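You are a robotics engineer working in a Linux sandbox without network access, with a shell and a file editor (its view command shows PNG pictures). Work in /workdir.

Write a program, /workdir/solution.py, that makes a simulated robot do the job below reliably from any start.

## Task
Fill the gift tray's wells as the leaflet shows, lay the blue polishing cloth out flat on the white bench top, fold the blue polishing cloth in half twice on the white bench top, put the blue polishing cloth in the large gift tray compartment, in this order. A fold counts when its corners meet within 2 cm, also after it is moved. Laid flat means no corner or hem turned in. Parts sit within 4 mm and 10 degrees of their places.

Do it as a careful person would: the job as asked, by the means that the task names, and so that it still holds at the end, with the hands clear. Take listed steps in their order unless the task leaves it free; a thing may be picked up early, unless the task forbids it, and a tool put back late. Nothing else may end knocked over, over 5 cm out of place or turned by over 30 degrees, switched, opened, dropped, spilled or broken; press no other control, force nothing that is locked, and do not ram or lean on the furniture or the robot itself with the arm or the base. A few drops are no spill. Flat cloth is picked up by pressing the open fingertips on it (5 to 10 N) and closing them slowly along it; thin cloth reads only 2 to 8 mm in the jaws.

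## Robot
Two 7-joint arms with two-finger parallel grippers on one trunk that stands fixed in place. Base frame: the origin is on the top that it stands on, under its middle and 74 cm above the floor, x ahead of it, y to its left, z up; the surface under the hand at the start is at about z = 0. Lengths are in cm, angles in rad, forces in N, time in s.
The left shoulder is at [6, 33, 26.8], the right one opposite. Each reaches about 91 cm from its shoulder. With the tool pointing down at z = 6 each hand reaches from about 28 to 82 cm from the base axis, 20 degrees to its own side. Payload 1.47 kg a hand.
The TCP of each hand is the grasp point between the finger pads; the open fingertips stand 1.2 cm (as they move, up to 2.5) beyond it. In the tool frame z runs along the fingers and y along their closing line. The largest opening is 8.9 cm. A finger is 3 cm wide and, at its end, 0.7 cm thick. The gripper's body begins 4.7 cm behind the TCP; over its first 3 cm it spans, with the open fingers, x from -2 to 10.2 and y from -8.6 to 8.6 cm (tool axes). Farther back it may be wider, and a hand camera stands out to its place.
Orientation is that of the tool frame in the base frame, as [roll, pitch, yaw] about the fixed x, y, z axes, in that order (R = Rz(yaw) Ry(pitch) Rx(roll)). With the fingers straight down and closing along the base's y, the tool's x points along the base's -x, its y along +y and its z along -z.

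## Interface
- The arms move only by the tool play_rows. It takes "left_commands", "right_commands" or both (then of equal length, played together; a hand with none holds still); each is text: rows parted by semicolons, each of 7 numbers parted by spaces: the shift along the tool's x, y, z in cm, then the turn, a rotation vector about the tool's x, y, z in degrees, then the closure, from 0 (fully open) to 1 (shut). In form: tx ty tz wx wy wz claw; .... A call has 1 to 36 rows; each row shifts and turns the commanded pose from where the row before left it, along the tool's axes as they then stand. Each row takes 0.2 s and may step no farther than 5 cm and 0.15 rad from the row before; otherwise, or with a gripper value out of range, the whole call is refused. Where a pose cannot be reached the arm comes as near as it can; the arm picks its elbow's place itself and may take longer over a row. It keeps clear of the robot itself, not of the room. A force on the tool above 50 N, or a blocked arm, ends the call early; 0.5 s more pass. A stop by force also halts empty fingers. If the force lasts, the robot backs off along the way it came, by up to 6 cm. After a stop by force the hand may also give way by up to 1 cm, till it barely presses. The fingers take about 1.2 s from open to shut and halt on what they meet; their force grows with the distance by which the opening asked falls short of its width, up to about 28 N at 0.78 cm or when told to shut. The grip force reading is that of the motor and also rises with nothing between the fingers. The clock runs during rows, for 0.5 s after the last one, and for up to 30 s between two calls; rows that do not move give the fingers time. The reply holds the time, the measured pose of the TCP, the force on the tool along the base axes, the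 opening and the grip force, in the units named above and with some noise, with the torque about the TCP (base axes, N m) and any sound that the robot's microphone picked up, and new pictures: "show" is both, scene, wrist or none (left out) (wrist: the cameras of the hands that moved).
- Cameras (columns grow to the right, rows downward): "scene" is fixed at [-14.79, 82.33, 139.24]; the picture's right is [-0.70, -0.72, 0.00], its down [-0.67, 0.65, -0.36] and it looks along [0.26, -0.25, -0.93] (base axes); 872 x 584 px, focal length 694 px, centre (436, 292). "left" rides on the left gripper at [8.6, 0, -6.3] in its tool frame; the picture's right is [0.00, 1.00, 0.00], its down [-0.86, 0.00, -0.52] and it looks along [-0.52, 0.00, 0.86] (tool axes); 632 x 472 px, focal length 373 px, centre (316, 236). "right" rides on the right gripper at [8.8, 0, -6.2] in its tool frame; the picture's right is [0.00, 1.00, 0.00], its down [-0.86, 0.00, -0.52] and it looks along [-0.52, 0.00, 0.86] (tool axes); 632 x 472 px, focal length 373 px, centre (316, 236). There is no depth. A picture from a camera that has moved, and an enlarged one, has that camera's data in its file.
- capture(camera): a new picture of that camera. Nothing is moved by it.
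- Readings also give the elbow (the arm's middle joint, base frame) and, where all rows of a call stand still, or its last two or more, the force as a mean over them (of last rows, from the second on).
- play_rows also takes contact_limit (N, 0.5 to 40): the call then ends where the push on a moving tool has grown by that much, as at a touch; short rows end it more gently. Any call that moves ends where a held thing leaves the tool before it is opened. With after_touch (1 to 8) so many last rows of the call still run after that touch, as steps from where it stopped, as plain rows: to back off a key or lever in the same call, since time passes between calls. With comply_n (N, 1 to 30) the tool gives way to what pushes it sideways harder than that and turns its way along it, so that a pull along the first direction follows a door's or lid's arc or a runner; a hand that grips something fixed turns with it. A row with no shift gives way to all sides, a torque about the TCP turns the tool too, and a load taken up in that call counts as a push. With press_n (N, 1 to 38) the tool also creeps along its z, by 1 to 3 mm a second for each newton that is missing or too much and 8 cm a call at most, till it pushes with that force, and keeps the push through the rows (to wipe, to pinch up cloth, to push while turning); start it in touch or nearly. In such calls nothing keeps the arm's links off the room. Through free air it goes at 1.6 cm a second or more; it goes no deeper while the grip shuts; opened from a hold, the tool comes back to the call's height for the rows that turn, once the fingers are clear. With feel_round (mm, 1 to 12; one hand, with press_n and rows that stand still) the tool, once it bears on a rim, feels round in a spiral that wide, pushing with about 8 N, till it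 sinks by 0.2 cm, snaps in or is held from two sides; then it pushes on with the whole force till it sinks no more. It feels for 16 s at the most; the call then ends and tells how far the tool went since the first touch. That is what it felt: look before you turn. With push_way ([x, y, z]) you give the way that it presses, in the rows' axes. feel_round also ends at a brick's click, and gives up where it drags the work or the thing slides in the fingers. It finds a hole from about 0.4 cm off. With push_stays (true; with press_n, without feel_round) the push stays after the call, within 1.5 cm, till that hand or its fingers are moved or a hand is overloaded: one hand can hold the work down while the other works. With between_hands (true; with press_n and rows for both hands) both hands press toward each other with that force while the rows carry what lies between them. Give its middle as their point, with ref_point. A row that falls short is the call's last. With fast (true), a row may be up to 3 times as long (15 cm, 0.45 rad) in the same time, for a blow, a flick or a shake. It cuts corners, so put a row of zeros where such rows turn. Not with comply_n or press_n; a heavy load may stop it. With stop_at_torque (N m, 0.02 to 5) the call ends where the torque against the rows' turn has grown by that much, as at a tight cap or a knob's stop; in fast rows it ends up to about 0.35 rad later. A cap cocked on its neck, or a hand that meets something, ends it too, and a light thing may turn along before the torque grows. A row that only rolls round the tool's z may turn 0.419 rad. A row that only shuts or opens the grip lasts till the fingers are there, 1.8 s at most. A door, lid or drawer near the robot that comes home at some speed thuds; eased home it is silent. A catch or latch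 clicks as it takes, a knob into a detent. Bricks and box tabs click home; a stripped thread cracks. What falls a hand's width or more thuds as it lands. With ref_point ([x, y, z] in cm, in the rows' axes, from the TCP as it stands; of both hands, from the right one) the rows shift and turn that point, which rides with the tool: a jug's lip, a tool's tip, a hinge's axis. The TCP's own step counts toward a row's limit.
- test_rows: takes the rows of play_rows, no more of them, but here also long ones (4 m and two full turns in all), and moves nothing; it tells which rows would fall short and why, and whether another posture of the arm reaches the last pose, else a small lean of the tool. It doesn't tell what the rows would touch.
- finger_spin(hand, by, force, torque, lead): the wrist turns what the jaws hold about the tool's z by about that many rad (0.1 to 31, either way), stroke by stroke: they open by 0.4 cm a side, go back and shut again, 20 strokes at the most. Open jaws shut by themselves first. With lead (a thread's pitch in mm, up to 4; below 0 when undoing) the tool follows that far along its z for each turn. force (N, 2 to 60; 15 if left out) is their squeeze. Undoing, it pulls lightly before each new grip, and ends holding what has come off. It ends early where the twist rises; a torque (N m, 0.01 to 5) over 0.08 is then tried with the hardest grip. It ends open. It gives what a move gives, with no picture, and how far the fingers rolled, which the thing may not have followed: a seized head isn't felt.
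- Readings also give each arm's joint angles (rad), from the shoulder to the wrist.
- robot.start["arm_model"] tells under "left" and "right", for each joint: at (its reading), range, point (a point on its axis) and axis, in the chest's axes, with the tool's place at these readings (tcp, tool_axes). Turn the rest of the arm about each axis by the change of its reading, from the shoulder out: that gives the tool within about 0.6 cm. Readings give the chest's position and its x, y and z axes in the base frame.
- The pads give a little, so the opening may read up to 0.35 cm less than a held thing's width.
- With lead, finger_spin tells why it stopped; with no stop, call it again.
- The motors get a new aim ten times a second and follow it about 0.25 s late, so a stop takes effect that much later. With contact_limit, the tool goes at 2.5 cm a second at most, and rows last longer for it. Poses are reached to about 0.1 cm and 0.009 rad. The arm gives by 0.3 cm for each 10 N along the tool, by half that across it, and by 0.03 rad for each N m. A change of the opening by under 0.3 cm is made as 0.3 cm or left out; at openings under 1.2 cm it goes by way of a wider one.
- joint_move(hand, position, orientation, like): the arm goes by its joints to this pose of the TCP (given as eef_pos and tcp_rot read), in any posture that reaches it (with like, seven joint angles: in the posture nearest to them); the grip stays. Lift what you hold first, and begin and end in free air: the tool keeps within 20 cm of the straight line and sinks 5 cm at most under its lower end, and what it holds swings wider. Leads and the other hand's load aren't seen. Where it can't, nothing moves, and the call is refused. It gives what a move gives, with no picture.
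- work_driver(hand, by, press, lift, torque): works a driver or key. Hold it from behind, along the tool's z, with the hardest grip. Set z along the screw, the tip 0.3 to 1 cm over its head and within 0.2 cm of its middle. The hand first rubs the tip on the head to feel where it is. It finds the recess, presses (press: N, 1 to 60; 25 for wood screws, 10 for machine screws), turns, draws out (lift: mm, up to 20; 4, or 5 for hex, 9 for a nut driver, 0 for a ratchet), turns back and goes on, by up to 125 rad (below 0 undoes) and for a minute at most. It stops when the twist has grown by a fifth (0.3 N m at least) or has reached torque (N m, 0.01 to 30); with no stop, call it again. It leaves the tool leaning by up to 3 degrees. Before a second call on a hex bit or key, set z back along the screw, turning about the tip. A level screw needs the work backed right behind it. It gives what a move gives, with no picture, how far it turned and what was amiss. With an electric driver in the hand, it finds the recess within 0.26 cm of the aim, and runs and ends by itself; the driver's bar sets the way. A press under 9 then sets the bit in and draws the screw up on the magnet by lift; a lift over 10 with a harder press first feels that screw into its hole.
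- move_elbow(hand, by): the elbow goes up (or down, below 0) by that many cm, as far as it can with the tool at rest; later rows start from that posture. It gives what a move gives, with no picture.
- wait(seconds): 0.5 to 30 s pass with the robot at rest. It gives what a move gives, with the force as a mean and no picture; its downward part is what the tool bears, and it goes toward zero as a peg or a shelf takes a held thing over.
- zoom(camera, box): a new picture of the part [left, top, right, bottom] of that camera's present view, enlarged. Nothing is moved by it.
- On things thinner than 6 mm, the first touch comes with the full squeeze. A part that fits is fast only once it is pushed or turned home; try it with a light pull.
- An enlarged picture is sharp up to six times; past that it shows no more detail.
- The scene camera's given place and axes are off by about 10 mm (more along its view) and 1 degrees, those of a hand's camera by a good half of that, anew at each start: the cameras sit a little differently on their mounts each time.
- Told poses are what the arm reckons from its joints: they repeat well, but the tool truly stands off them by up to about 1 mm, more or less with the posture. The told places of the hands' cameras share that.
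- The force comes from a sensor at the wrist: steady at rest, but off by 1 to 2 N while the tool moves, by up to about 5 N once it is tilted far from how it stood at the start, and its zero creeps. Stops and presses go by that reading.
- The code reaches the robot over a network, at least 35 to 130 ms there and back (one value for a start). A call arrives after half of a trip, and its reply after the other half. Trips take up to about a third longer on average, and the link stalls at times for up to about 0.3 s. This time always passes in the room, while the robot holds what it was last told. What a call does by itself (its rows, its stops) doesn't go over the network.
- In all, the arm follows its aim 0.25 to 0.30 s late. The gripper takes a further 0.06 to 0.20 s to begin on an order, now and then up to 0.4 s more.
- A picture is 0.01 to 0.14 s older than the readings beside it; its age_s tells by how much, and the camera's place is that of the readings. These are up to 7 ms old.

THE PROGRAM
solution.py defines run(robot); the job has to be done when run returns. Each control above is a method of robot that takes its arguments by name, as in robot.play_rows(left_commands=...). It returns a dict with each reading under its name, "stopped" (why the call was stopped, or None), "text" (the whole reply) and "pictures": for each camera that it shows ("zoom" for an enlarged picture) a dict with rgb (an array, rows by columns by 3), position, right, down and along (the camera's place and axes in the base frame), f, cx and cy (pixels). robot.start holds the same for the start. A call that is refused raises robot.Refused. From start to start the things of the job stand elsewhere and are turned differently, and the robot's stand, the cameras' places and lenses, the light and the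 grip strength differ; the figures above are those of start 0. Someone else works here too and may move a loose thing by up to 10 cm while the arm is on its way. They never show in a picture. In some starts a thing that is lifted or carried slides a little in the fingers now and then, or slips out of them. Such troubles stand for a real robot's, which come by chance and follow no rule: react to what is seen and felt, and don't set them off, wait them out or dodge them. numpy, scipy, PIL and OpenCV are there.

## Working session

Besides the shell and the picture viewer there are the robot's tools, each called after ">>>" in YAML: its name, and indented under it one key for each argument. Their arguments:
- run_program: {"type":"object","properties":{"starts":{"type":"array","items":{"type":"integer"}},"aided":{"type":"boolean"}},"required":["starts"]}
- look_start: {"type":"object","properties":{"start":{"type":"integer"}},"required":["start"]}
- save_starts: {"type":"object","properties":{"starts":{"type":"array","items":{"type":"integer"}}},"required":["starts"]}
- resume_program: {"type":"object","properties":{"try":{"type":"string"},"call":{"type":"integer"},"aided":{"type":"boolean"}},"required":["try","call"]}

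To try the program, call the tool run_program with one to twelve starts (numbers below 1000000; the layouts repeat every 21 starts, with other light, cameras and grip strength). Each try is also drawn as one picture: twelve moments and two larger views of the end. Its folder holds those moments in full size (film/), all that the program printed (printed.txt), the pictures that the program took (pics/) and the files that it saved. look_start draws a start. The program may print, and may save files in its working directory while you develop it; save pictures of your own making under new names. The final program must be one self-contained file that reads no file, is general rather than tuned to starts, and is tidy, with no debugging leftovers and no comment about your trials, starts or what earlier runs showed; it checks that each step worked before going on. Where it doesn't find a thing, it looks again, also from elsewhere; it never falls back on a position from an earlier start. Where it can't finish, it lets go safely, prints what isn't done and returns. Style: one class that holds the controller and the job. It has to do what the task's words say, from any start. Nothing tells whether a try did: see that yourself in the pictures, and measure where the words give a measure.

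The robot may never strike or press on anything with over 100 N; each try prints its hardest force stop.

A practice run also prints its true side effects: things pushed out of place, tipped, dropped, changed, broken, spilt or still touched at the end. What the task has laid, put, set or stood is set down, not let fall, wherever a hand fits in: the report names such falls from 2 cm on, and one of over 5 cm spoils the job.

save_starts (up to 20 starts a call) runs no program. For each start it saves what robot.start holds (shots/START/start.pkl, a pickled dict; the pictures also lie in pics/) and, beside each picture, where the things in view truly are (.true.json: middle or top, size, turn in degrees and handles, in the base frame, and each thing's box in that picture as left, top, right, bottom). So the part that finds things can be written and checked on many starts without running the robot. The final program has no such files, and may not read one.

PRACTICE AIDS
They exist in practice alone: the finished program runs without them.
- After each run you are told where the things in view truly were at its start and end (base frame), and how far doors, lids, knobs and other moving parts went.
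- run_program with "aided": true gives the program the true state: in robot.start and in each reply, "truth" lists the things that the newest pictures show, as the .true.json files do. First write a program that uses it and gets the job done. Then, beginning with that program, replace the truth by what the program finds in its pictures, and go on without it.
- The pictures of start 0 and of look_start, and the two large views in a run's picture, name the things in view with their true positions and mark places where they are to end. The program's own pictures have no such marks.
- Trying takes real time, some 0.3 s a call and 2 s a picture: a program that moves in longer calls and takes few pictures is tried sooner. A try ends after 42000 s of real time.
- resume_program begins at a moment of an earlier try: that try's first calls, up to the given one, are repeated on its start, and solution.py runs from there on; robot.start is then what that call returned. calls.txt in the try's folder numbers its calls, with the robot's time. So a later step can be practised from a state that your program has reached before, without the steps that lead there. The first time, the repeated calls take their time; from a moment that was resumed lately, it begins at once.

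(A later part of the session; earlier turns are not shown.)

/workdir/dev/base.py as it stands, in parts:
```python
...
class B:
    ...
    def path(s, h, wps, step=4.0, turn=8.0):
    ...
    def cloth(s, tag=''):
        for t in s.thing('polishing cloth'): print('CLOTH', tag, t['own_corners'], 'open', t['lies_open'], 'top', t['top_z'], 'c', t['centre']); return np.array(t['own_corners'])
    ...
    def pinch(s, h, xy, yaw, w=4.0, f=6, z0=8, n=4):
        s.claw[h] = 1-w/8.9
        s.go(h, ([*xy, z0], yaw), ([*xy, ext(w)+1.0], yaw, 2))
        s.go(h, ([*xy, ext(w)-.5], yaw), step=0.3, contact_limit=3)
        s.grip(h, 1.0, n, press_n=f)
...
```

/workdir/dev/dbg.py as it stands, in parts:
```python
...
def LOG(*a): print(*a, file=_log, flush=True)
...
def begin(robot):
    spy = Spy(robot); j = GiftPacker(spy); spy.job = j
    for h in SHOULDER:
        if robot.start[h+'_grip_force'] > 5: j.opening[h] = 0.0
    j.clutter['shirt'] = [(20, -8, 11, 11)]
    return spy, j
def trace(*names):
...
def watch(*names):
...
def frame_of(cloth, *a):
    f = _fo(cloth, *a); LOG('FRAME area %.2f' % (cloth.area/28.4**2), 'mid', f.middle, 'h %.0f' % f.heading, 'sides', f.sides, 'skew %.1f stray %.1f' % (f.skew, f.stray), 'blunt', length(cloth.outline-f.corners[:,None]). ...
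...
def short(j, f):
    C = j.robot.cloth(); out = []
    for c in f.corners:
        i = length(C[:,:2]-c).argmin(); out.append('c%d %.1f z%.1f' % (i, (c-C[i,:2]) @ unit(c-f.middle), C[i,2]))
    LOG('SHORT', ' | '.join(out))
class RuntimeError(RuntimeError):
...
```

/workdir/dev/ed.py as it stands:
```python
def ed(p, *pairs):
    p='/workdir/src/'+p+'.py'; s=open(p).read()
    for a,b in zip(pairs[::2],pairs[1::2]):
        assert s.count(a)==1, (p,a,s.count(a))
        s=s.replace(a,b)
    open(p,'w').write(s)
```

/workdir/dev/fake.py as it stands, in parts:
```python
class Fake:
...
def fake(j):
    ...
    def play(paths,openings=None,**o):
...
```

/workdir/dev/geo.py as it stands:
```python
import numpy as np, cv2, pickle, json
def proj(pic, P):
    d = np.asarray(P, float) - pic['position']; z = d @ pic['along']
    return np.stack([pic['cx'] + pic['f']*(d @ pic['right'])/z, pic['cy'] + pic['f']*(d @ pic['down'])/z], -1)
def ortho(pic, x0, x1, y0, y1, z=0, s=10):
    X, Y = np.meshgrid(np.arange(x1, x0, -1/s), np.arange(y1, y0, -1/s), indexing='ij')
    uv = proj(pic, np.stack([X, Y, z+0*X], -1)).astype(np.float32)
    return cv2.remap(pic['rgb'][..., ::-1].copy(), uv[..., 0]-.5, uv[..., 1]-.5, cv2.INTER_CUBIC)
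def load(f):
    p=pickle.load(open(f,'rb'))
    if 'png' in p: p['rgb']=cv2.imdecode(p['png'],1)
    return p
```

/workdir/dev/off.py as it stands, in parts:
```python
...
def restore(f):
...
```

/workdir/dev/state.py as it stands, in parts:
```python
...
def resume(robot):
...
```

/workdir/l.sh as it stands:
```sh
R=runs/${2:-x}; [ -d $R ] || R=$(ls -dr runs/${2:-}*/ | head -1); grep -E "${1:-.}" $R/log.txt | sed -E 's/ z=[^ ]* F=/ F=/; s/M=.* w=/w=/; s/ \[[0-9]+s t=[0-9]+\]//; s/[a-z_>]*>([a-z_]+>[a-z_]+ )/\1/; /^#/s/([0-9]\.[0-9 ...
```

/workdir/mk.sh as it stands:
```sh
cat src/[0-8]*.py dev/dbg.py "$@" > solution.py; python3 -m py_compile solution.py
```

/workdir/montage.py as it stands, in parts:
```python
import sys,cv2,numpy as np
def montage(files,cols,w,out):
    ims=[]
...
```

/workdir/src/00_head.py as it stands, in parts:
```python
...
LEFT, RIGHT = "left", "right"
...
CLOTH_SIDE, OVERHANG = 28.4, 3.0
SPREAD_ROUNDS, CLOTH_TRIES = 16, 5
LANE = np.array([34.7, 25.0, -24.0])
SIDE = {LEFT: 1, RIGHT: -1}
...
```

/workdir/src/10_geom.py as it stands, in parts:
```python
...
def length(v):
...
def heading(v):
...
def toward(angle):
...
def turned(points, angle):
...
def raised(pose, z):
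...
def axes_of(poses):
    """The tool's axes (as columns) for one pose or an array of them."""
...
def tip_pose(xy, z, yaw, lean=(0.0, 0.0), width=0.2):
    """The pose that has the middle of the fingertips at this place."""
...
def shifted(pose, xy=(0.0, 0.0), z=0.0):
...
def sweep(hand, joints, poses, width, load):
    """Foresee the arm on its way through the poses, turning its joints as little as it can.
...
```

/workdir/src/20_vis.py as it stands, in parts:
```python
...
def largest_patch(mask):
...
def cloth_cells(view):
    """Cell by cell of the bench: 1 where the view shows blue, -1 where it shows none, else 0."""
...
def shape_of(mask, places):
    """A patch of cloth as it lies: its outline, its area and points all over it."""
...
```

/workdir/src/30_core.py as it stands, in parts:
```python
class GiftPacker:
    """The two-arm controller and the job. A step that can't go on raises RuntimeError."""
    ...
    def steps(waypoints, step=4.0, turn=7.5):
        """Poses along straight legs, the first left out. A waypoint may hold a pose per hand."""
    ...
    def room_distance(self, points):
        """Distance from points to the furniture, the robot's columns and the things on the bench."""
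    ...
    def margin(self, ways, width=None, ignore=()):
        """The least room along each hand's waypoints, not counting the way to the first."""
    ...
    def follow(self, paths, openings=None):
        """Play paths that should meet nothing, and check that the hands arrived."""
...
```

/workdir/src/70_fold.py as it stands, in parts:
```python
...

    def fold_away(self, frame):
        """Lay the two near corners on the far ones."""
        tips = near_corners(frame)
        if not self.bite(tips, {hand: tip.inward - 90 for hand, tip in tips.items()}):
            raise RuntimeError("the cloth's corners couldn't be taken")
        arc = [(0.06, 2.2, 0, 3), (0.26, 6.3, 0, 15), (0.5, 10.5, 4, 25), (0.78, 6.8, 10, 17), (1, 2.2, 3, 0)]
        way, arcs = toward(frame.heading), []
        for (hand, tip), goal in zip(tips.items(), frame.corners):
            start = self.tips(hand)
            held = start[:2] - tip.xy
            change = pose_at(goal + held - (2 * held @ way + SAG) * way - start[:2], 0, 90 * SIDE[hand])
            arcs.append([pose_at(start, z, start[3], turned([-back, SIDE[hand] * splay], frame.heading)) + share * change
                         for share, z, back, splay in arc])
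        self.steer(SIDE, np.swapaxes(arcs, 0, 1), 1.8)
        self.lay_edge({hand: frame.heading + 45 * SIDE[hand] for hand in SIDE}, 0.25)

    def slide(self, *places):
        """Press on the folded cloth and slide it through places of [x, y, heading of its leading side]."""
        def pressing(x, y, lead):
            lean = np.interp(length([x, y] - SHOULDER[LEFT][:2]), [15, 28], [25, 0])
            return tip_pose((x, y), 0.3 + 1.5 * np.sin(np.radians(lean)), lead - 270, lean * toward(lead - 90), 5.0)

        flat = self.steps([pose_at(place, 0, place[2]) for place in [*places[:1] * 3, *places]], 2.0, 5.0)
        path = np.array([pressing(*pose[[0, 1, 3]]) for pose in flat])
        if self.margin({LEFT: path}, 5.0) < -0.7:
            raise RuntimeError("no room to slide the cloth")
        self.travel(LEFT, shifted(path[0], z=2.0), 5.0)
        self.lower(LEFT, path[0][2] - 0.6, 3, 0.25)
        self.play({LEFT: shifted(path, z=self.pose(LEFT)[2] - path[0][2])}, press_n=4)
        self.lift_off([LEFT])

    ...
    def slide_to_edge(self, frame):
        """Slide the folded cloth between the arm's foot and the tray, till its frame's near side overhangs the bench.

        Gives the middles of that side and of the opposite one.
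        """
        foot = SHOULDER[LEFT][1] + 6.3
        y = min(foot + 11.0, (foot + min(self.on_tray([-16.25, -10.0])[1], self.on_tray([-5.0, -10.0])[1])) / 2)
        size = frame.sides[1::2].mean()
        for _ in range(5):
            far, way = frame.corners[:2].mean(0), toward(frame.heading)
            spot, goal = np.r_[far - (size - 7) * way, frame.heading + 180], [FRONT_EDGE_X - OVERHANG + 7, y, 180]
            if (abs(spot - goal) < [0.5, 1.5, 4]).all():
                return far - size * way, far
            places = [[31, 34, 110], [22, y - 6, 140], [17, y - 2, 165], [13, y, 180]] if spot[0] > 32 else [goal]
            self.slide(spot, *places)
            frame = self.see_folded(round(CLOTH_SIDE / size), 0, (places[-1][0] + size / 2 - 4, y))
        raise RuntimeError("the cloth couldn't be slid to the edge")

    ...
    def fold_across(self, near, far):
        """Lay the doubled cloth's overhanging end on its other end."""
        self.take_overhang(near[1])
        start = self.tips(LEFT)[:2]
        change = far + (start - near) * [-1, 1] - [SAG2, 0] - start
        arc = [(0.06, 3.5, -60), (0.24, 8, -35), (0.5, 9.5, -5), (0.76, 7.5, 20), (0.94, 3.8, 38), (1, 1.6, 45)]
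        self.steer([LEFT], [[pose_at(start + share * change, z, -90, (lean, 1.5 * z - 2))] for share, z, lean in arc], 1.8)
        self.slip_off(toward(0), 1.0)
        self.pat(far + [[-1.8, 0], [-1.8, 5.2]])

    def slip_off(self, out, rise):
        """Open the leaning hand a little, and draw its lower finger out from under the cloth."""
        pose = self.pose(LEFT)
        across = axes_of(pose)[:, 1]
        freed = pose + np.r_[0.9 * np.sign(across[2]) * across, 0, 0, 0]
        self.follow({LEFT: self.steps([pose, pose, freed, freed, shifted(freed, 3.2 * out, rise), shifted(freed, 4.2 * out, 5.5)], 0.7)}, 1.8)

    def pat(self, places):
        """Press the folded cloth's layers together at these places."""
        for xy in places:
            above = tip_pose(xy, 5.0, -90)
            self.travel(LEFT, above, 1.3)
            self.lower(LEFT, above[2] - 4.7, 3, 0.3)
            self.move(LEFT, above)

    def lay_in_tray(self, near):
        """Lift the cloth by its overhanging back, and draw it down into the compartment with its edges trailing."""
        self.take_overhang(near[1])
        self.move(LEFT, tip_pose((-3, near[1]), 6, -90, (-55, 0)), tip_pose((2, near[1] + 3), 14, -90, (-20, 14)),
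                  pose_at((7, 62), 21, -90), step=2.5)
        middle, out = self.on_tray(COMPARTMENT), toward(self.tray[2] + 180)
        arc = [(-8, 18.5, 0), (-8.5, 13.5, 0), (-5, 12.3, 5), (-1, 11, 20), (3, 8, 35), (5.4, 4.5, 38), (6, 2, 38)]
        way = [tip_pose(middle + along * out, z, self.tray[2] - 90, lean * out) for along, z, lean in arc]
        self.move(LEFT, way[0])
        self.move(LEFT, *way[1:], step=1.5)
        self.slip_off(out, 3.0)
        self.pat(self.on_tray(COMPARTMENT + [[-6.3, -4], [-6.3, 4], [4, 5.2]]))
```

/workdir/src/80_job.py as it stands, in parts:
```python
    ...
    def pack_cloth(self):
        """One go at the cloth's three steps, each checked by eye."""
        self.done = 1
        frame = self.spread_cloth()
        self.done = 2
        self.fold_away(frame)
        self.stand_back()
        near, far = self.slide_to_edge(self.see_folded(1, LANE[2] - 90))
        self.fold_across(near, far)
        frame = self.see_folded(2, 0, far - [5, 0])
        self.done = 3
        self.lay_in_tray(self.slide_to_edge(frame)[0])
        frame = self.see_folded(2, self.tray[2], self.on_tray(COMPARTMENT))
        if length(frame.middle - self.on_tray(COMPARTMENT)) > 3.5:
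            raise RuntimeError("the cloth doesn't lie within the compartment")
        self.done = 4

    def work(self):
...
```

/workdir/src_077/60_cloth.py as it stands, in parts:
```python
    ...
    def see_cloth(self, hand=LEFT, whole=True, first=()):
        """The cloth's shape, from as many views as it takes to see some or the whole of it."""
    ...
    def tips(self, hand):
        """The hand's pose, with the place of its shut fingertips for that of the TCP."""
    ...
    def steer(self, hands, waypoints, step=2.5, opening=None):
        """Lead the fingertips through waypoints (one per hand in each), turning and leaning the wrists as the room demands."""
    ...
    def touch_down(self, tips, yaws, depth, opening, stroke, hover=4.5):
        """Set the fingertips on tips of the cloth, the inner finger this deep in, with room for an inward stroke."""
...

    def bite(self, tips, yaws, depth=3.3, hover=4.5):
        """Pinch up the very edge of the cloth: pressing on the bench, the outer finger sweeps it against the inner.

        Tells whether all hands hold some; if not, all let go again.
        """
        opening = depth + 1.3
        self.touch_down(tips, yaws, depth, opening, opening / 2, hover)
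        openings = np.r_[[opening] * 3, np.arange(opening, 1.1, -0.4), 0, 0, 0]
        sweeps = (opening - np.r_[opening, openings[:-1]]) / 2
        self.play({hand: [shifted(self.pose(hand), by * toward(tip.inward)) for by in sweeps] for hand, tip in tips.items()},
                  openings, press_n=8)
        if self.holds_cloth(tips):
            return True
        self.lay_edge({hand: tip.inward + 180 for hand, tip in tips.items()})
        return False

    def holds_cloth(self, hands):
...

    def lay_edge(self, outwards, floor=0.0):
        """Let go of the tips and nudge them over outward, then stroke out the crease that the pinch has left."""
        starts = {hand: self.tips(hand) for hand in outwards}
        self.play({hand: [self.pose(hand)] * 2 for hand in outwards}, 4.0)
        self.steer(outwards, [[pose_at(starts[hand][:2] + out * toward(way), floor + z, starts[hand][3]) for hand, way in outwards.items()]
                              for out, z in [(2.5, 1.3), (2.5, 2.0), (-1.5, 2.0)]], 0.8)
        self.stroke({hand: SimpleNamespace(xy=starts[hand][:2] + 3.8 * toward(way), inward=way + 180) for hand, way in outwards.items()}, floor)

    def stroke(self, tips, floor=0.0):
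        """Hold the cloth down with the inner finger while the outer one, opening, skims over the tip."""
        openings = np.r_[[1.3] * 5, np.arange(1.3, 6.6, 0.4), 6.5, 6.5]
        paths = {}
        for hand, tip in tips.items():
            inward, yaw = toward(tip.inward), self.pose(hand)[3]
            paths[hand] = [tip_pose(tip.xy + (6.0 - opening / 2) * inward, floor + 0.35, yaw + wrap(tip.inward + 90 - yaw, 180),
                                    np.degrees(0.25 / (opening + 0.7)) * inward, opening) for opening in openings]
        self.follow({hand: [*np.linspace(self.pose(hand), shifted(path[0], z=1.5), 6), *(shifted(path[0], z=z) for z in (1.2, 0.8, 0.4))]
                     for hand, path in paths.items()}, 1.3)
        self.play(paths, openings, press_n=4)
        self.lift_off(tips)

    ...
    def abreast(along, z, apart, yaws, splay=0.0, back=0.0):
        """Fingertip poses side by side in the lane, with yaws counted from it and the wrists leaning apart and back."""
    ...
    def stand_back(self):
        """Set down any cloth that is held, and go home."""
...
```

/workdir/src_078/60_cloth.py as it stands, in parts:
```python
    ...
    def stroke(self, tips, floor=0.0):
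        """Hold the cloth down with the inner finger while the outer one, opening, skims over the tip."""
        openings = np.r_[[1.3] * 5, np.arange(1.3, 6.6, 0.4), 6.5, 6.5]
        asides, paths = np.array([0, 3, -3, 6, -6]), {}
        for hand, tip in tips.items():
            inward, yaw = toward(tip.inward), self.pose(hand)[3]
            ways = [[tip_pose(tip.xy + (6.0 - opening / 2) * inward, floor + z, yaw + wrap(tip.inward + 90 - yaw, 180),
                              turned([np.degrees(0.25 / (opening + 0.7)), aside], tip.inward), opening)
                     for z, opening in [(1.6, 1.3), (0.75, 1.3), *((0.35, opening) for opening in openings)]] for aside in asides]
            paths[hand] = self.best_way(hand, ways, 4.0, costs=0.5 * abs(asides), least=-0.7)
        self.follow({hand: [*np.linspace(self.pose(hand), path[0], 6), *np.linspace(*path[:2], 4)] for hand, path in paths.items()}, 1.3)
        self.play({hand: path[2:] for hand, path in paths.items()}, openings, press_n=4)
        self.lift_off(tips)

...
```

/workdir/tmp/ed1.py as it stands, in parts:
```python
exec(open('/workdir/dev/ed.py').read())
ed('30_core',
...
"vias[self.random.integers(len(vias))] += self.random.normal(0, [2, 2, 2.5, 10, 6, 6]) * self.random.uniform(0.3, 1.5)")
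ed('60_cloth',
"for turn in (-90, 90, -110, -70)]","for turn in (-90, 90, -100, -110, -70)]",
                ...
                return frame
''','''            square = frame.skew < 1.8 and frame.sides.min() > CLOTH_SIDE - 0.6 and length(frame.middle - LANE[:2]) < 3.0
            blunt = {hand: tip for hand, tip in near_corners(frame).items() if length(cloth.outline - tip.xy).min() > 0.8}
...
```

```bash
cd /workdir && python3 - <<'E'
exec(open('dev/ed.py').read())
s=open('src/70_fold.py').read()
a=s.index('    def fold_away'); b=s.index('    def slide(')
s=s[:a]+'''    def fold_lengthwise(self, frame):
        """Pinch up the cloth along its middle so that it hangs double, and draw it down with its hems trailing."""
        way = heading([1, -1, -1, 1] @ frame.corners) - 90
        spots = {hand: SimpleNamespace(xy=frame.middle + turned([0, 11.5 * side], way), inward=way) for hand, side in SIDE.items()}
        self.touch_down(spots, dict.fromkeys(SIDE, way - 90), 2.0, 4.0, 0.0)
        if not self.pinch(spots, 4.0, 0.0):
            raise RuntimeError("the cloth's middle couldn't be pinched")
        self.steer(SIDE, [[raised(self.tips(hand), 3.0) for hand in SIDE], self.abreast(4, 10, 23, (-90, -90), 5)], 1.8)
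        arc = [(7, 14.5, 8, 5), (6, 13, 8, 5), (2, 11, 5, 10), (-3, 7.5, 0, 20), (-7, 3.5, 0, 30), (-9, 1.2, 0, 35)]
        self.steer(SIDE, [self.abreast(along, z, 23, (-90, -90), splay, back) for along, z, splay, back in arc], 1.5)
        self.slip_off(SIDE, -toward(LANE[2]), 1.0)

'''+s[b:]
a=s.index('    def slip_off'); b=s.index('    def pat(')
s=s[:a]+'''    def slip_off(self, hands, out, rise):
        """Open the leaning hands a little, and draw their lower fingers out from under the cloth."""
        ways = []
        for pose in map(self.pose, hands):
            across = axes_of(pose)[:, 1]
            freed = pose + np.r_[0.9 * np.sign(across[2]) * across, 0, 0, 0]
            ways.append([pose, pose, freed, freed, shifted(freed, 3.2 * out, rise), shifted(freed, 4.2 * out, 5.5)])
        self.follow(dict(zip(hands, self.steps(np.swapaxes(ways, 0, 1), 0.7).swapaxes(0, 1))), 1.8)

'''+s[b:]
open('src/70_fold.py','w').write(s)
ed('70_fold','self.slip_off(toward(0)','self.slip_off([LEFT], toward(0)','self.slip_off(out, 3.0)','self.slip_off([LEFT], out, 3.0)',
 "z=self.pose(LEFT)[2] - path[0][2])}, press_n=4)","z=self.pose(LEFT)[2] - path[0][2])}, press_n=8)",
 "[*places[:1] * 3, *places]","[*places[:1] * 4, *places]",
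 "for _ in range(5):\n            far","for tried in range(6):\n            far",
 "< [0.5, 1.5, 4]).all()","< np.array([0.5, 1.5, 5]) * (1 + tried / 4)).all()",
 "[[31, 34, 110], [22, y - 6, 140], [17, y - 2, 165], [13, y, 180]] if spot[0] > 32","[[31, 38, 95], [22, y - 6, 140], [17, y - 2, 165], [13, y, 180]] if spot[0] > 27")
ed('60_cloth','''    def bite(self''','''    def pinch(self, spots, opening, sweep):
        """Press on the bench and close the fingers slowly, moving inward by this share of what they close."""
        openings = np.r_[[opening] * 3, np.arange(opening, 1.1, -0.4), 0, 0, 0]
        sweeps = sweep * (opening - np.r_[opening, openings[:-1]])
        self.play({hand: [shifted(self.pose(hand), by * toward(spot.inward)) for by in sweeps] for hand, spot in spots.items()},
                  openings, press_n=8)
        return self.holds_cloth(spots)

    def bite(self''','''        openings = np.r_[[opening] * 3, np.arange(opening, 1.1, -0.4), 0, 0, 0]
        sweeps = (opening - np.r_[opening, openings[:-1]]) / 2
        self.play({hand: [shifted(self.pose(hand), by * toward(tip.inward)) for by in sweeps] for hand, tip in tips.items()},
                  openings, press_n=8)
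        if self.holds_cloth(tips):
''','''        if self.pinch(tips, opening, 0.5):
''','Pinch up the very edge of the cloth: pressing on the bench, the outer finger sweeps it against the inner.','Pinch up the very edge of the cloth: the outer finger sweeps it against the inner.')
ed('80_job','self.fold_away(frame)','self.fold_lengthwise(frame)')
E
cat dev/st.py; cat dev/off.py; cat dev/fake.py | head -40
```

```text
import sys,glob,pickle
p=pickle.load(open(sorted(glob.glob(f'/workdir/runs/{sys.argv[1]}/c*.pkl'))[-1],'rb'))['job']
open('/workdir/dev/state.py','w').write('STATE = _pk.loads(%r)\n'%pickle.dumps({k:p[k] for k in ('mount','white','tray','leaflet','clutter','filled')})+'''def resume(robot):
    s, j = begin(robot); vars(j).update(STATE); j.clutter.pop('cloth', None); return s, j
''')
import glob, pickle, sys
src=''.join(open(f).read() for f in sorted(glob.glob('/workdir/src/[0-8]*.py')))
exec(compile(src,'src','exec'))
np.set_printoptions(precision=2, suppress=True, linewidth=200)
P = lambda *a: np.array((list(a)+[0, 0])[:6], float)
def offline(n=1):
    return GiftPacker(SimpleNamespace(start=pickle.load(open(f'/workdir/shots/{n}/start.pkl','rb'))))
sys.path[:0]=['/workdir/dev','/workdir']
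from geo import load
from montage import montage
def vload(j, f):
    p = load(f); j.now.update(p['st']); v = j.view_of(p['cam'], p); v.truth = p['truth']; v.rgb = p['rgb']; v.file = f; v.p = p; return v
KIND = {'brooch mount':'brooch','polish phial':'phial','pill pot':'pot','thimble':'thimble','napkin ring':'ring'}
def restore(f):
    p = load(f); j = offline(); vars(j).update(p['job']); return j, vload(j, f)
def why(j, v, kind, floor=0.0):
    for px in outlines(v, *part_colour(v, kind), convex=kind!="phial"):
        flat = to_level(v, px, 2.2+floor); f = robust_fit(lambda x: part_errors(v, PARTS[kind], px, x, floor), flat.mean(0))
        print(v.file[-8:], kind, px.mean(0), f.x, 'area %.2f' % (area(flat)/PARTS[kind].width**2), stands_out(v, kind, px), 'err', np.percentile(abs(f.fun), [50, 75]), 'room %.1f' % j.room_distance(np.linspace([*flat.mean(0), 2.2+floor], v.origin, 30)).min())
def show(v, kind, c, floor=0.0, size=110):
    q0 = np.round(to_pixels(v, np.r_[c, floor+2.0])); k = 330/size
    im = cv2.resize(cv2.getRectSubPix(v.rgb[..., ::-1].copy(), (size, size), tuple(q0-.5)), None, fx=k, fy=k, interpolation=cv2.INTER_CUBIC); im = (255*(im/255.)**0.7).astype(np.uint8)
    for px in outlines(v, *part_colour(v, kind), convex=kind!="phial"):
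        for q in px: cv2.circle(im, tuple(((q-q0+size/2)*k).astype(int)), 1, (0, 255, 0))
    for z, r in PARTS[kind].profile:
        for q in to_pixels(v, at_height(c+r*toward(np.arange(0, 360, 8.)), floor+z)): cv2.circle(im, tuple(((q-q0+size/2)*k).astype(int)), 0, (255, 255, 0))
    return im
class Fake:
    """kinematic stand-in"""
    def __init__(s,j): s.j=j
def fake(j):
    import time
    t=[time.time()]
    def play(paths,openings=None,**o):
        m=j.margins({h:np.array(p) for h,p in paths.items()}).min()
        for h,p in paths.items():
            p=np.array(p); st=np.vstack([j.pose(h),p]); A=axes_of(st)
            assert length(np.diff(st[:,:3],axis=0)).max()<5 and Rotation.from_matrix(A[:-1].transpose(0,2,1)@A[1:]).magnitude().max()<0.15
            if openings is not None: j.opening[h]=np.ravel(openings)[-1]; j.now[h+'_width']=max(0.3,j.opening[h])
            p[-1,2]=max(p[-1,2],2.5*-axes_of(p[-1])[2,2])
            j.now[h+'_joint angles']=sweep(h,j.now[h+'_joint angles'],p,1,[]).joints; j.now[h+'_eef_pos']=p[-1,:3]; j.now[h+'_tcp_rot']=Rotation.from_matrix(axes_of(p[-1])).as_euler('xyz')
        import traceback
        print('%.0fs'%(time.time()-t[0]),'>'.join(x.name for x in traceback.extract_stack()[-5:-1] if x.name not in('<module>','follow','move'))[-40:],'m=%.1f'%m,*[np.round(j.pose(h)).astype(int) for h in paths]); t[0]=time.time(); return False
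    j.play=play
def explain(j,h,way,width=4.6):
    lead=j.steps([j.pose(h),way[0]],8.0,25.0); P_=np.array([*lead,*j.steps(way,1.5)]); a=sweep(h,j.now[h+'_joint angles'],P_,width,[]); n=len(lead)-1
    print(np.round(way[0]),'joint %.1f room %.1f clutter %.1f'%(a.room[n:].min(),(j.room_distance(a.centres)-a.radii)[n:].min(),(j.clutter_distance(a.centres)-a.radii)[n:].min()),'all %.1f'%j.margin({h:way},width),a.joints)
_bw=GiftPacker.best_way
def bw(j,h,ways,width,*a,**k):
    try: return _bw(j,h,ways,width,*a,**k)
    except RuntimeError:
        print(j.now[h+'_joint angles'])
        for w in ways[:6]: explain(j,h,w,width)
        raise
GiftPacker.best_way=bw
def _gh(j,h):
    j.travel(h,HOME[h]); home=HOME[h]; q=[np.radians(heading(home[:2] - SHOULDER[h][:2])) * JOINT_SENSE[h][0], -0.3, 0.0, 2.3, 0.0, 1.1, 0.0]
    j.now[h+'_joint angles']=sweep(h,q,np.tile(home,(3,1)),OPEN,[]).joints
GiftPacker.go_home=_gh
```

```bash
cd /workdir && grep -n "def pinch" src/60_cloth.py && python3 - <<'E'
exec(open('dev/ed.py').read())
ed('60_cloth','def lay_edge(self, outwards, floor=0.0)','def lay_edge(self, outwards)','floor + z, starts','z, starts','in outwards.items()}, floor)','in outwards.items()})',
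 'def stroke(self, tips, floor=0.0)','def stroke(self, tips, depth=6.0)','np.arange(1.3, 6.6, 0.4), 6.5, 6.5]','np.arange(1.3, depth + 0.5, 0.4), [depth + 0.5] * 3]',
 '(6.0 - opening / 2) * inward, floor + z','(depth - opening / 2) * inward, z')
E
python3 dev/st.py 078_start8
cat > dev/e41.py <<'E'
@guarded
def run(robot):
    s, j = resume(robot)
    j.stand_back(); f = frame_of(j.see_cloth())
    for across in (0, -6, -12, 6, 12):
        way = heading(f.corners[3]-f.corners[2])-90
        hand = LEFT if across > 0 else RIGHT
        tips = {hand: SimpleNamespace(xy=f.corners[2:].mean(0)+turned([28.6, across], way), inward=way+180)}
        try:
            j.touch_down(tips, {hand: way-90}, 8.3, 1.3, -4.0); j.robot.capture(camera=hand); j.stroke(tips, 8.3)
        except RuntimeError: pass
        j.stand_back(); f = frame_of(j.see_cloth())
E
sh mk.sh dev/state.py dev/e41.py
cat > tmp/f4.py <<'E'
exec(open('dev/off.py').read()); exec(open('dev/fake.py').read())
j,v=restore('runs/078_start8/c341.pkl'); fake(j)
cells,places=cloth_cells(v); f=frame_of(shape_of(largest_patch(cells>0),places)); j.stand_back()
for across in (0,-6,-12,6,12):
    way = heading(f.corners[3]-f.corners[2])-90
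    hand = LEFT if across > 0 else RIGHT
    tips = {hand: SimpleNamespace(xy=f.corners[2:].mean(0)+turned([28.6, across], way), inward=way+180)}
    try: j.touch_down(tips, {hand: way-90}, 8.3, 1.3, -4.0); j.stroke(tips, 8.3)
    except RuntimeError as e: print(e)
    j.stand_back()
E
python3 tmp/f4.py | grep -v _gh
```

```text
62:    def pinch(self, spots, opening, sweep):
[ 0.96 -0.4  -0.01  2.34 -0.    1.2  -0.1 ]
[  44.   20.    7. -292.    0.    0.] joint 0.5 room -2.7 clutter 17.2 all -8.1 [ 0.96  0.93 -0.1   1.25  0.1   0.98  2.8 ]
[  44.   20.    7. -292.  -12.    0.] joint -2.1 room -1.8 clutter 15.5 all -5.3 [ 0.88  0.92  0.02  1.25 -0.01  0.97  2.85]
[  43.   21.    7. -292.  -22.    4.] joint -5.1 room -2.0 clutter 14.8 all -6.0 [ 0.8   0.93  0.14  1.24 -0.13  0.98  2.91]
[  45.   20.    7. -292.    9.   -5.] joint 1.1 room -3.2 clutter 17.2 all -9.5 [ 1.02  0.93 -0.19  1.24  0.19  0.98  2.75]
[  44.   20.    7. -112.    0.    0.] joint 7.8 room -3.3 clutter 23.9 all -9.8 [ 0.9   0.92 -0.01  1.25  0.01  0.97 -0.3 ]
[  44.   20.    7. -112.  -12.    0.] joint 7.7 room -1.9 clutter 22.0 all -5.7 [ 0.83  0.92  0.09  1.25 -0.09  0.98 -0.25]
no room for the right hand
[ 0.96 -0.4  -0.01  2.34 -0.    1.2  -0.1 ]
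[  42.   15.    7. -292.    0.    0.] joint 0.5 room -2.7 clutter 12.3 all -8.0 [ 0.91  0.72 -0.06  1.61  0.05  0.81  2.79]
[  41.   15.    7. -292.  -12.    0.] joint -2.6 room -1.8 clutter 10.3 all -5.5 [ 0.8   0.72  0.08  1.61 -0.07  0.81  2.86]
[  41.   15.    7. -292.  -22.    4.] joint -6.2 room -2.5 clutter 9.2 all -7.5 [ 0.69  0.73  0.21  1.6  -0.19  0.82  2.93]
[  42.   15.    7. -292.    9.   -5.] joint 1.2 room -2.8 clutter 12.3 all -8.5 [ 0.99  0.73 -0.16  1.61  0.14  0.82  2.73]
[  42.   15.    7. -112.    0.    0.] joint 12.1 room -2.7 clutter 18.4 all -8.0 [ 0.89  0.72 -0.03  1.61  0.03  0.81 -0.34]
[  41.   15.    7. -112.  -12.    0.] joint 12.1 room -1.9 clutter 16.4 all -5.7 [ 0.79  0.72  0.09  1.61 -0.08  0.82 -0.27]
no room for the right hand
[ 0.96 -0.4  -0.01  2.34 -0.    1.2  -0.1 ]
[  40.    9.    7. -292.    0.    0.] joint 0.5 room -1.7 clutter 8.4 all -5.2 [ 0.83  0.56 -0.    1.89  0.    0.69  2.78]
[  39.    9.    7. -292.  -12.    0.] joint -3.4 room -1.1 clutter 7.6 all -3.4 [ 0.69  0.57  0.15  1.89 -0.13  0.7   2.87]
[  39.   10.    7. -292.  -22.    4.] joint -7.5 room -1.6 clutter 6.6 all -7.5 [ 0.56  0.58  0.29  1.88 -0.24  0.71  2.95]
[  40.    9.    7. -292.    9.   -5.] joint 1.3 room -2.2 clutter 8.4 all -6.5 [ 0.93  0.56 -0.11  1.89  0.09  0.7   2.72]
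[  40.    9.    7. -112.    0.    0.] joint 14.4 room -1.7 clutter 12.9 all -5.2 [ 0.87  0.56 -0.05  1.89  0.04  0.69 -0.38]
[  39.    9.    7. -112.  -12.    0.] joint 12.9 room -0.8 clutter 11.0 all -2.5 [ 0.75  0.56  0.08  1.89 -0.07  0.69 -0.31]
no room for the right hand
[-0.77 -0.38  0.    2.38  0.    1.14  0.02]
[  47.   26.    7. -292.    0.    0.] joint 8.2 room -2.7 clutter 22.6 all -8.0 [-0.02  0.31  0.2   2.32 -0.12  0.53 -1.68]
[  46.   26.    7. -292.  -12.    0.] joint 6.0 room -1.8 clutter 21.1 all -5.4 [ 0.02  0.3   0.16  2.32 -0.09  0.52 -1.7 ]
[  46.   26.    7. -292.  -22.    4.] joint 4.1 room -1.7 clutter 20.3 all -5.1 [ 0.15  0.3   0.04  2.32 -0.02  0.52 -1.75]
[  47.   26.    7. -292.    9.   -5.] joint 8.2 room -3.3 clutter 22.6 all -9.9 [-0.12  0.31  0.3   2.32 -0.18  0.53 -1.64]
[  47.   26.    7. -112.    0.    0.] joint 8.3 room -2.6 clutter 29.5 all -7.9 [-0.41  0.36  0.58  2.31 -0.38  0.56  1.65]
[  46.   26.    7. -112.  -12.    0.] joint 5.9 room -1.5 clutter 27.8 all -4.4 [-0.51  0.39  0.68  2.3  -0.46  0.58  1.7 ]
no room for the left hand
0s touch_down>travel m=2.4 [  48   32    7 -112  -22    4]
0s touch_down m=0.6 [  49   32    3 -112    0    0]
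0s touch_down m=1.2 [  49   32    2 -112    0    0]
0s stroke m=1.4 [  48   32    3 -112   -7    3]
0s stroke m=1.0 [  52   30    2 -112   -1    1]
0s stroke>lift_off>steer m=1.2 [  52   31    6 -112  -12   15]
```

```bash
cd /workdir && python3 - <<'E'
exec(open('dev/ed.py').read())
ed('60_cloth','frame.skew < 1.8 and frame.sides.min() > CLOTH_SIDE - 0.6 and length(frame.middle - LANE[:2]) < 3.0','frame.skew < 2.2 and frame.sides.min() > CLOTH_SIDE - 0.6 and length(frame.middle - LANE[:2]) < 5.0')
E
cat > dev/e39.py <<'E'
SAG2=0.3; SPREAD_ROUNDS=12; CLOTH_TRIES=1
_fw = GiftPacker.fill_wells
GiftPacker.fill_wells = lambda j: (_fw(j), LOG('FILLED', j.filled))
_fl = GiftPacker.fold_lengthwise
GiftPacker.fold_lengthwise = lambda j, f: (short(j, f), _fl(j, f))
@guarded
def run(robot):
    s, j = begin(robot); j.clutter = {}
    trace('hang', 'bite'); watch('fold_lengthwise>steer', 'fold_across>slip_off', 'fold_across>steer', 'lay_in_tray>move')
    j.work(); print('DONE')
E
sh mk.sh dev/e39.py
cat > tmp/f4.py <<'E'
exec(open('dev/off.py').read()); exec(open('dev/fake.py').read())
for f in ['078_start17/c279','077_start14/c257','078_start19/c275']:
    j,v=restore(f'runs/{f}.pkl'); fake(j)
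    cells,places=cloth_cells(v); f=frame_of(shape_of(largest_patch(cells>0),places)); j.stand_back(); print(f.middle,f.heading)
    j.fold_lengthwise(f); j.stand_back()
    y=49; j.slide([33.9,33.1,66],[31, 38, 95], [22, y - 6, 140], [17, y - 2, 165], [13, y, 180])
E
python3 tmp/f4.py | grep -v _gh
```

```text
[36.52 25.44] -24.69479236572997
0s touch_down>travel m=1.7 [  41   36    7 -115    0    0]
0s touch_down>travel m=5.3 [  32   15    7 -115    0    0]
0s fold_lengthwise>touch_down m=1.9 [  41   36    3 -115    0    0] [  32   15    3 -115    0    0]
0s fold_lengthwise>touch_down m=3.7 [  41   36    2 -115    0    0] [  32   15    2 -115    0    0]
0s fold_lengthwise>pinch m=4.3 [  41   36    2 -115    0    0] [  32   15    2 -115    0    0]
0s fold_lengthwise>steer m=0.7 [  43   34   13 -114    2    5] [  34   13   13 -114   -2   -5]
2s fold_lengthwise>steer m=0.1 [  31   39    4 -111   -6    6] [  21   18    3 -116  -28    6]
0s fold_lengthwise>slip_off m=-1.7 [  28   41    9 -111   -6    6] [  18   20    9 -116  -28    6]
0s slide>travel m=2.8 [  34   33    5 -204    0    0]
0s slide>lower m=2.7 [  34   33    2 -204    0    0]
0s slide m=2.2 [ 13  50   3 -90   0  20]
0s slide>lift_off>steer m=2.2 [ 14  50   7 -90  16  28]
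[34.9  22.23] -23.46899096973048
0s touch_down>travel m=2.9 [  39   33    7 -113  -12    0]
0s touch_down>travel m=5.7 [  30   12    7 -113    0    0]
0s fold_lengthwise>touch_down m=1.7 [  39   33    3 -113    0    0] [  30   12    3 -113    0    0]
0s fold_lengthwise>touch_down m=1.0 [  39   33    2 -113    0    0] [  30   12    2 -113    0    0]
0s fold_lengthwise>pinch m=1.3 [  39   33    2 -113    0    0] [  30   12    3 -113    0    0]
0s fold_lengthwise>steer m=0.3 [  43   34   12 -111    1    8] [  34   13   13 -114   -2   -5]
2s fold_lengthwise>steer m=0.3 [  30   40    3 -104  -32   33] [  21   18    3 -125  -28    3]
0s fold_lengthwise>slip_off m=-1.8 [  27   42    9 -104  -32   33] [  17   19    9 -125  -28    3]
0s slide>travel m=2.8 [  34   33    5 -204    0    0]
0s slide>lower m=2.7 [  34   33    2 -204    0    0]
0s slide m=1.4 [ 13  50   3 -90   0  20]
0s slide>lift_off>steer m=2.2 [ 14  50   7 -90  16  28]
[36.8  27.95] -30.041102432609172
0s touch_down>travel m=2.9 [ 42  38   7 -99   0   0]
0s touch_down>travel m=5.3 [  31   18    7 -119    0    0]
0s fold_lengthwise>touch_down m=1.3 [ 42  38   3 -99   0   0] [  31   18    3 -119    0    0]
0s fold_lengthwise>touch_down m=0.6 [ 42  38   2 -99   0   0] [  31   18    3 -119    0    0]
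0s fold_lengthwise>pinch m=0.9 [ 42  38   2 -99   0   0] [  31   18    3 -119    0    0]
0s fold_lengthwise>steer m=0.6 [  43   34   13 -114    2    5] [  34   13   13 -114   -2   -5]Traceback (most recent call last):
  File "/workdir/tmp/f4.py", line 5, in <module>
    j.fold_lengthwise(f); j.stand_back()
    ~~~~~~~~~~~~~~~~~^^^
  File "src", line 1178, in fold_lengthwise
  File "src", line 982, in steer
RuntimeError: no room to move the cloth
```

```bash
cd /workdir && sh l.sh 'centre_fold(>steer)? [lr]' 080_start2 | tail -8; cat > tmp/f5.py <<'E'
exec(open('dev/off.py').read()); exec(open('dev/fake.py').read())
j,v=restore('runs/078_start17/c279.pkl'); fake(j); j.stand_back()
def ev(name,arc,mid=0):
    W=np.array([[shifted(tip_pose(t,t[2],t[3],t[4:]),turned([0,mid],LANE[2])) for t in j.abreast(a,z,23,(-90,-90),s,b)] for a,z,s,b in arc])
    print(name)
    for i,h in enumerate(SIDE):
        lead=j.steps([j.pose(h),W[0,i]],8.0,25.0); a=sweep(h,j.now[h+'_joint angles'],np.array([*lead,*np.repeat(W[:,i],2,0)]),1,[]); n=len(lead)+1
        print('  ',h,'joint',a.room[n::2].round(1),'room',(j.room_distance(a.centres)-a.radii).min(1)[n::2].round(1))
    print('   all %.1f'%j.margin(dict(zip(SIDE,W.swapaxes(0,1))),1))
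ev('back',[(4,10,5,0),(7, 14.5, 8, 5), (6, 13, 8, 5), (2, 11, 5, 10), (-3, 7.5, 0, 20), (-7, 3.5, 0, 30), (-9, 1.2, 0, 35),(-13,6,0,35)])
ev('back2',[(4,10,5,0),(8, 14, 8, 10), (7, 13, 8, 10), (3, 11, 5, 10), (-1, 7.5, 0, 15), (-4.5, 3.5, 0, 20), (-6.5, 1.2, 0, 25),(-9.5,3,0,25),(-9.5,6,0,15)])
ev('fwd',[(-4,10,0,0),(-9, 14, 0, 0), (-8, 13, 0, 0), (-4, 11, 0, -5), (0, 7.5, 0, -15), (3.5, 3.5, 0, -30), (5.5, 1.2, 0, -35),(8.5,3,0,-35)])
E
python3 tmp/f5.py | grep -v _gh
```

```text
#15 centre_fold>steer l [ 45.0 33. 16.7 -113.7 -1. 9.5] F=[-0.6 -0.2 0.5] w=0.2
#15 centre_fold>steer r [ 35.6 11.1 16.5 -113.8 -7.5 -5.0] F=[ 0.4 0.5 -0.1] w=0.2
#18 centre_fold>steer l [ 35.2 36.9 9.8 -113.2 -18.4 7.6] F=[-0.1 -0.2 0.3] w=0.2
#18 centre_fold>steer r [ 25.9 15.9 9.8 -113.8 -18.6 8.0] F=[-0.2 1. 0.2] w=0.2
#21 centre_fold>steer l [ 29.8 40.3 3.4 -116.1 -12.1 26.8] F=[-0.9 -0.9 0.6] w=0.2
#21 centre_fold>steer r [ 19.5 17.8 3.3 -110.8 -31.9 -8.0] F=[0.6 1. 0.3] w=0.2
#24 centre_fold l [ 26.8 41.6 8.7 -116.0 -12.2 26.7] F=[-0.2 -0.3 0.5] w=1.8
#24 centre_fold r [ 16.6 19.0 8.7 -110.8 -31.9 -8.0] F=[0. 0.2 0.3] w=1.8
back
   left joint [ 7.7  8.9  8.3  5.6  1.7  0.3  0.7 -1.4] room [ 0.7  1.5  1.7  4.7  0.6 -3.4 -2.8 -5.1]
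   right joint [13.5 13.3 13.1 13.4 14.8 14.7 13.8 12.7] room [ 3.9  3.6  4.2  7.6  5.3 -1.2 -3.7 -4.4]
   all -6.3
back2
   left joint [ 7.7  8.3  7.8  5.9  2.9  1.4  1.6 -0.5  0.3] room [ 0.7  1.7  2.2  4.1  2.6 -1.3 -1.6 -4.3 -1.6]
   right joint [13.5 13.2 13.  13.4 14.5 14.8 15.2 14.7 15.2] room [ 3.9  3.9  4.6  6.9  7.3  4.2  1.  -1.3  2.5]
   all -4.3
fwd
   left joint [ 4.6  4.   4.   5.5  8.2 12.8 14.7 14.1] room [ 4.8  6.4  6.6  2.6 -2.2  0.5 -0.7 -3.4]
   right joint [14.5 15.3 15.1 14.6 14.7 14.4 13.5 12.7] room [ 8.5  6.8  7.3  7.3  0.1  0.1 -1.3 -3.4]
   all -10.4
```

```bash
cd /workdir && sed -i '/^ev(/d' tmp/f5.py && cat >> tmp/f5.py <<'E'
for sp,bk in [(15,20),(20,22),(10,15)]:
  ev('back3',[(4,10,5,0),(8, 14, 8, 10), (7, 13, 8, 10), (3, 11, 8, 10), (-1.5, 7.5, 10, 15), (-5, 3.5, sp, bk-3), (-7, 1.2, sp, bk),(-10,2.5,sp,bk),(-11,6.5,sp,bk)])
E
python3 tmp/f5.py | grep -v _gh
```

```text
back3
   left joint [7.7 8.3 7.8 6.2 4.  3.4 2.9 2.1 2. ] room [0.7 1.7 2.2 5.  4.2 3.2 2.4 1.  1.9]
   right joint [13.5 13.2 13.  12.7 12.2 11.6 12.1 12.5 12.6] room [3.9 3.9 4.6 7.3 7.4 5.2 2.8 1.2 0.6]
   all 0.5
back3
   left joint [7.7 8.3 7.8 6.2 4.  4.  3.5 2.8 2.7] room [0.7 1.7 2.2 5.  4.2 4.6 4.1 2.3 1.9]
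   right joint [13.5 13.2 13.  12.7 12.2 11.  11.6 11.9 12. ] room [3.9 3.9 4.6 7.3 7.4 4.8 2.2 0.5 0.1]
   all 0.1
back3
   left joint [7.7 8.3 7.8 6.2 4.  3.2 2.5 1.6 1.6] room [ 0.7  1.7  2.2  5.   4.2  3.6  1.7 -0.1  0.8]
   right joint [13.5 13.2 13.  12.7 12.2 12.1 12.5 12.9 13.1] room [3.9 3.9 4.6 7.3 7.4 6.3 4.2 2.6 1.9]
   all -0.1
```

```bash
cd /workdir && python3 - <<'E'
exec(open('dev/ed.py').read())
ed('70_fold','[(7, 14.5, 8, 5), (6, 13, 8, 5), (2, 11, 5, 10), (-3, 7.5, 0, 20), (-7, 3.5, 0, 30), (-9, 1.2, 0, 35)]','[(8, 14, 8, 10), (7, 13, 8, 10), (3, 11, 8, 10), (-1.5, 7.5, 10, 15), (-5, 3.5, 15, 17), (-7, 1.2, 15, 20)]')
E
python3 tmp/f4.py | grep -E 'steer|slip|Err'; sh mk.sh dev/e39.py
```

```text
0s fold_lengthwise>steer m=0.7 [  43   34   13 -114    2    5] [  34   13   13 -114   -2   -5]
0s fold_lengthwise>steer m=0.9 [  32   39    3 -114  -12   22] [  23   17    3 -114  -24   -6]
0s fold_lengthwise>slip_off m=0.7 [  29   41    9 -114  -12   22] [  20   18    9 -114  -24   -6]
0s slide>lift_off>steer m=2.2 [ 14  50   7 -90  16  28]
0s fold_lengthwise>steer m=0.3 [  43   34   12 -111    1    8] [  34   13   13 -114   -2   -5]
0s fold_lengthwise>steer m=1.0 [  32   39    3 -114  -12   22] [  23   17    3 -114  -24   -6]
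0s fold_lengthwise>slip_off m=0.7 [  29   41    9 -114  -12   22] [  20   18    9 -114  -24   -6]
0s slide>lift_off>steer m=2.2 [ 14  50   7 -90  16  28]
0s fold_lengthwise>steer m=0.6 [  43   34   13 -114    2    5] [  34   13   13 -114   -2   -5]
0s fold_lengthwise>steer m=0.9 [  32   39    3 -114  -12   22] [  23   17    3 -114  -24   -6]
0s fold_lengthwise>slip_off m=0.7 [  29   41    9 -114  -12   22] [  20   18    9 -114  -24   -6]
0s slide>lift_off>steer m=2.2 [ 14  50   7 -90  16  28]
```

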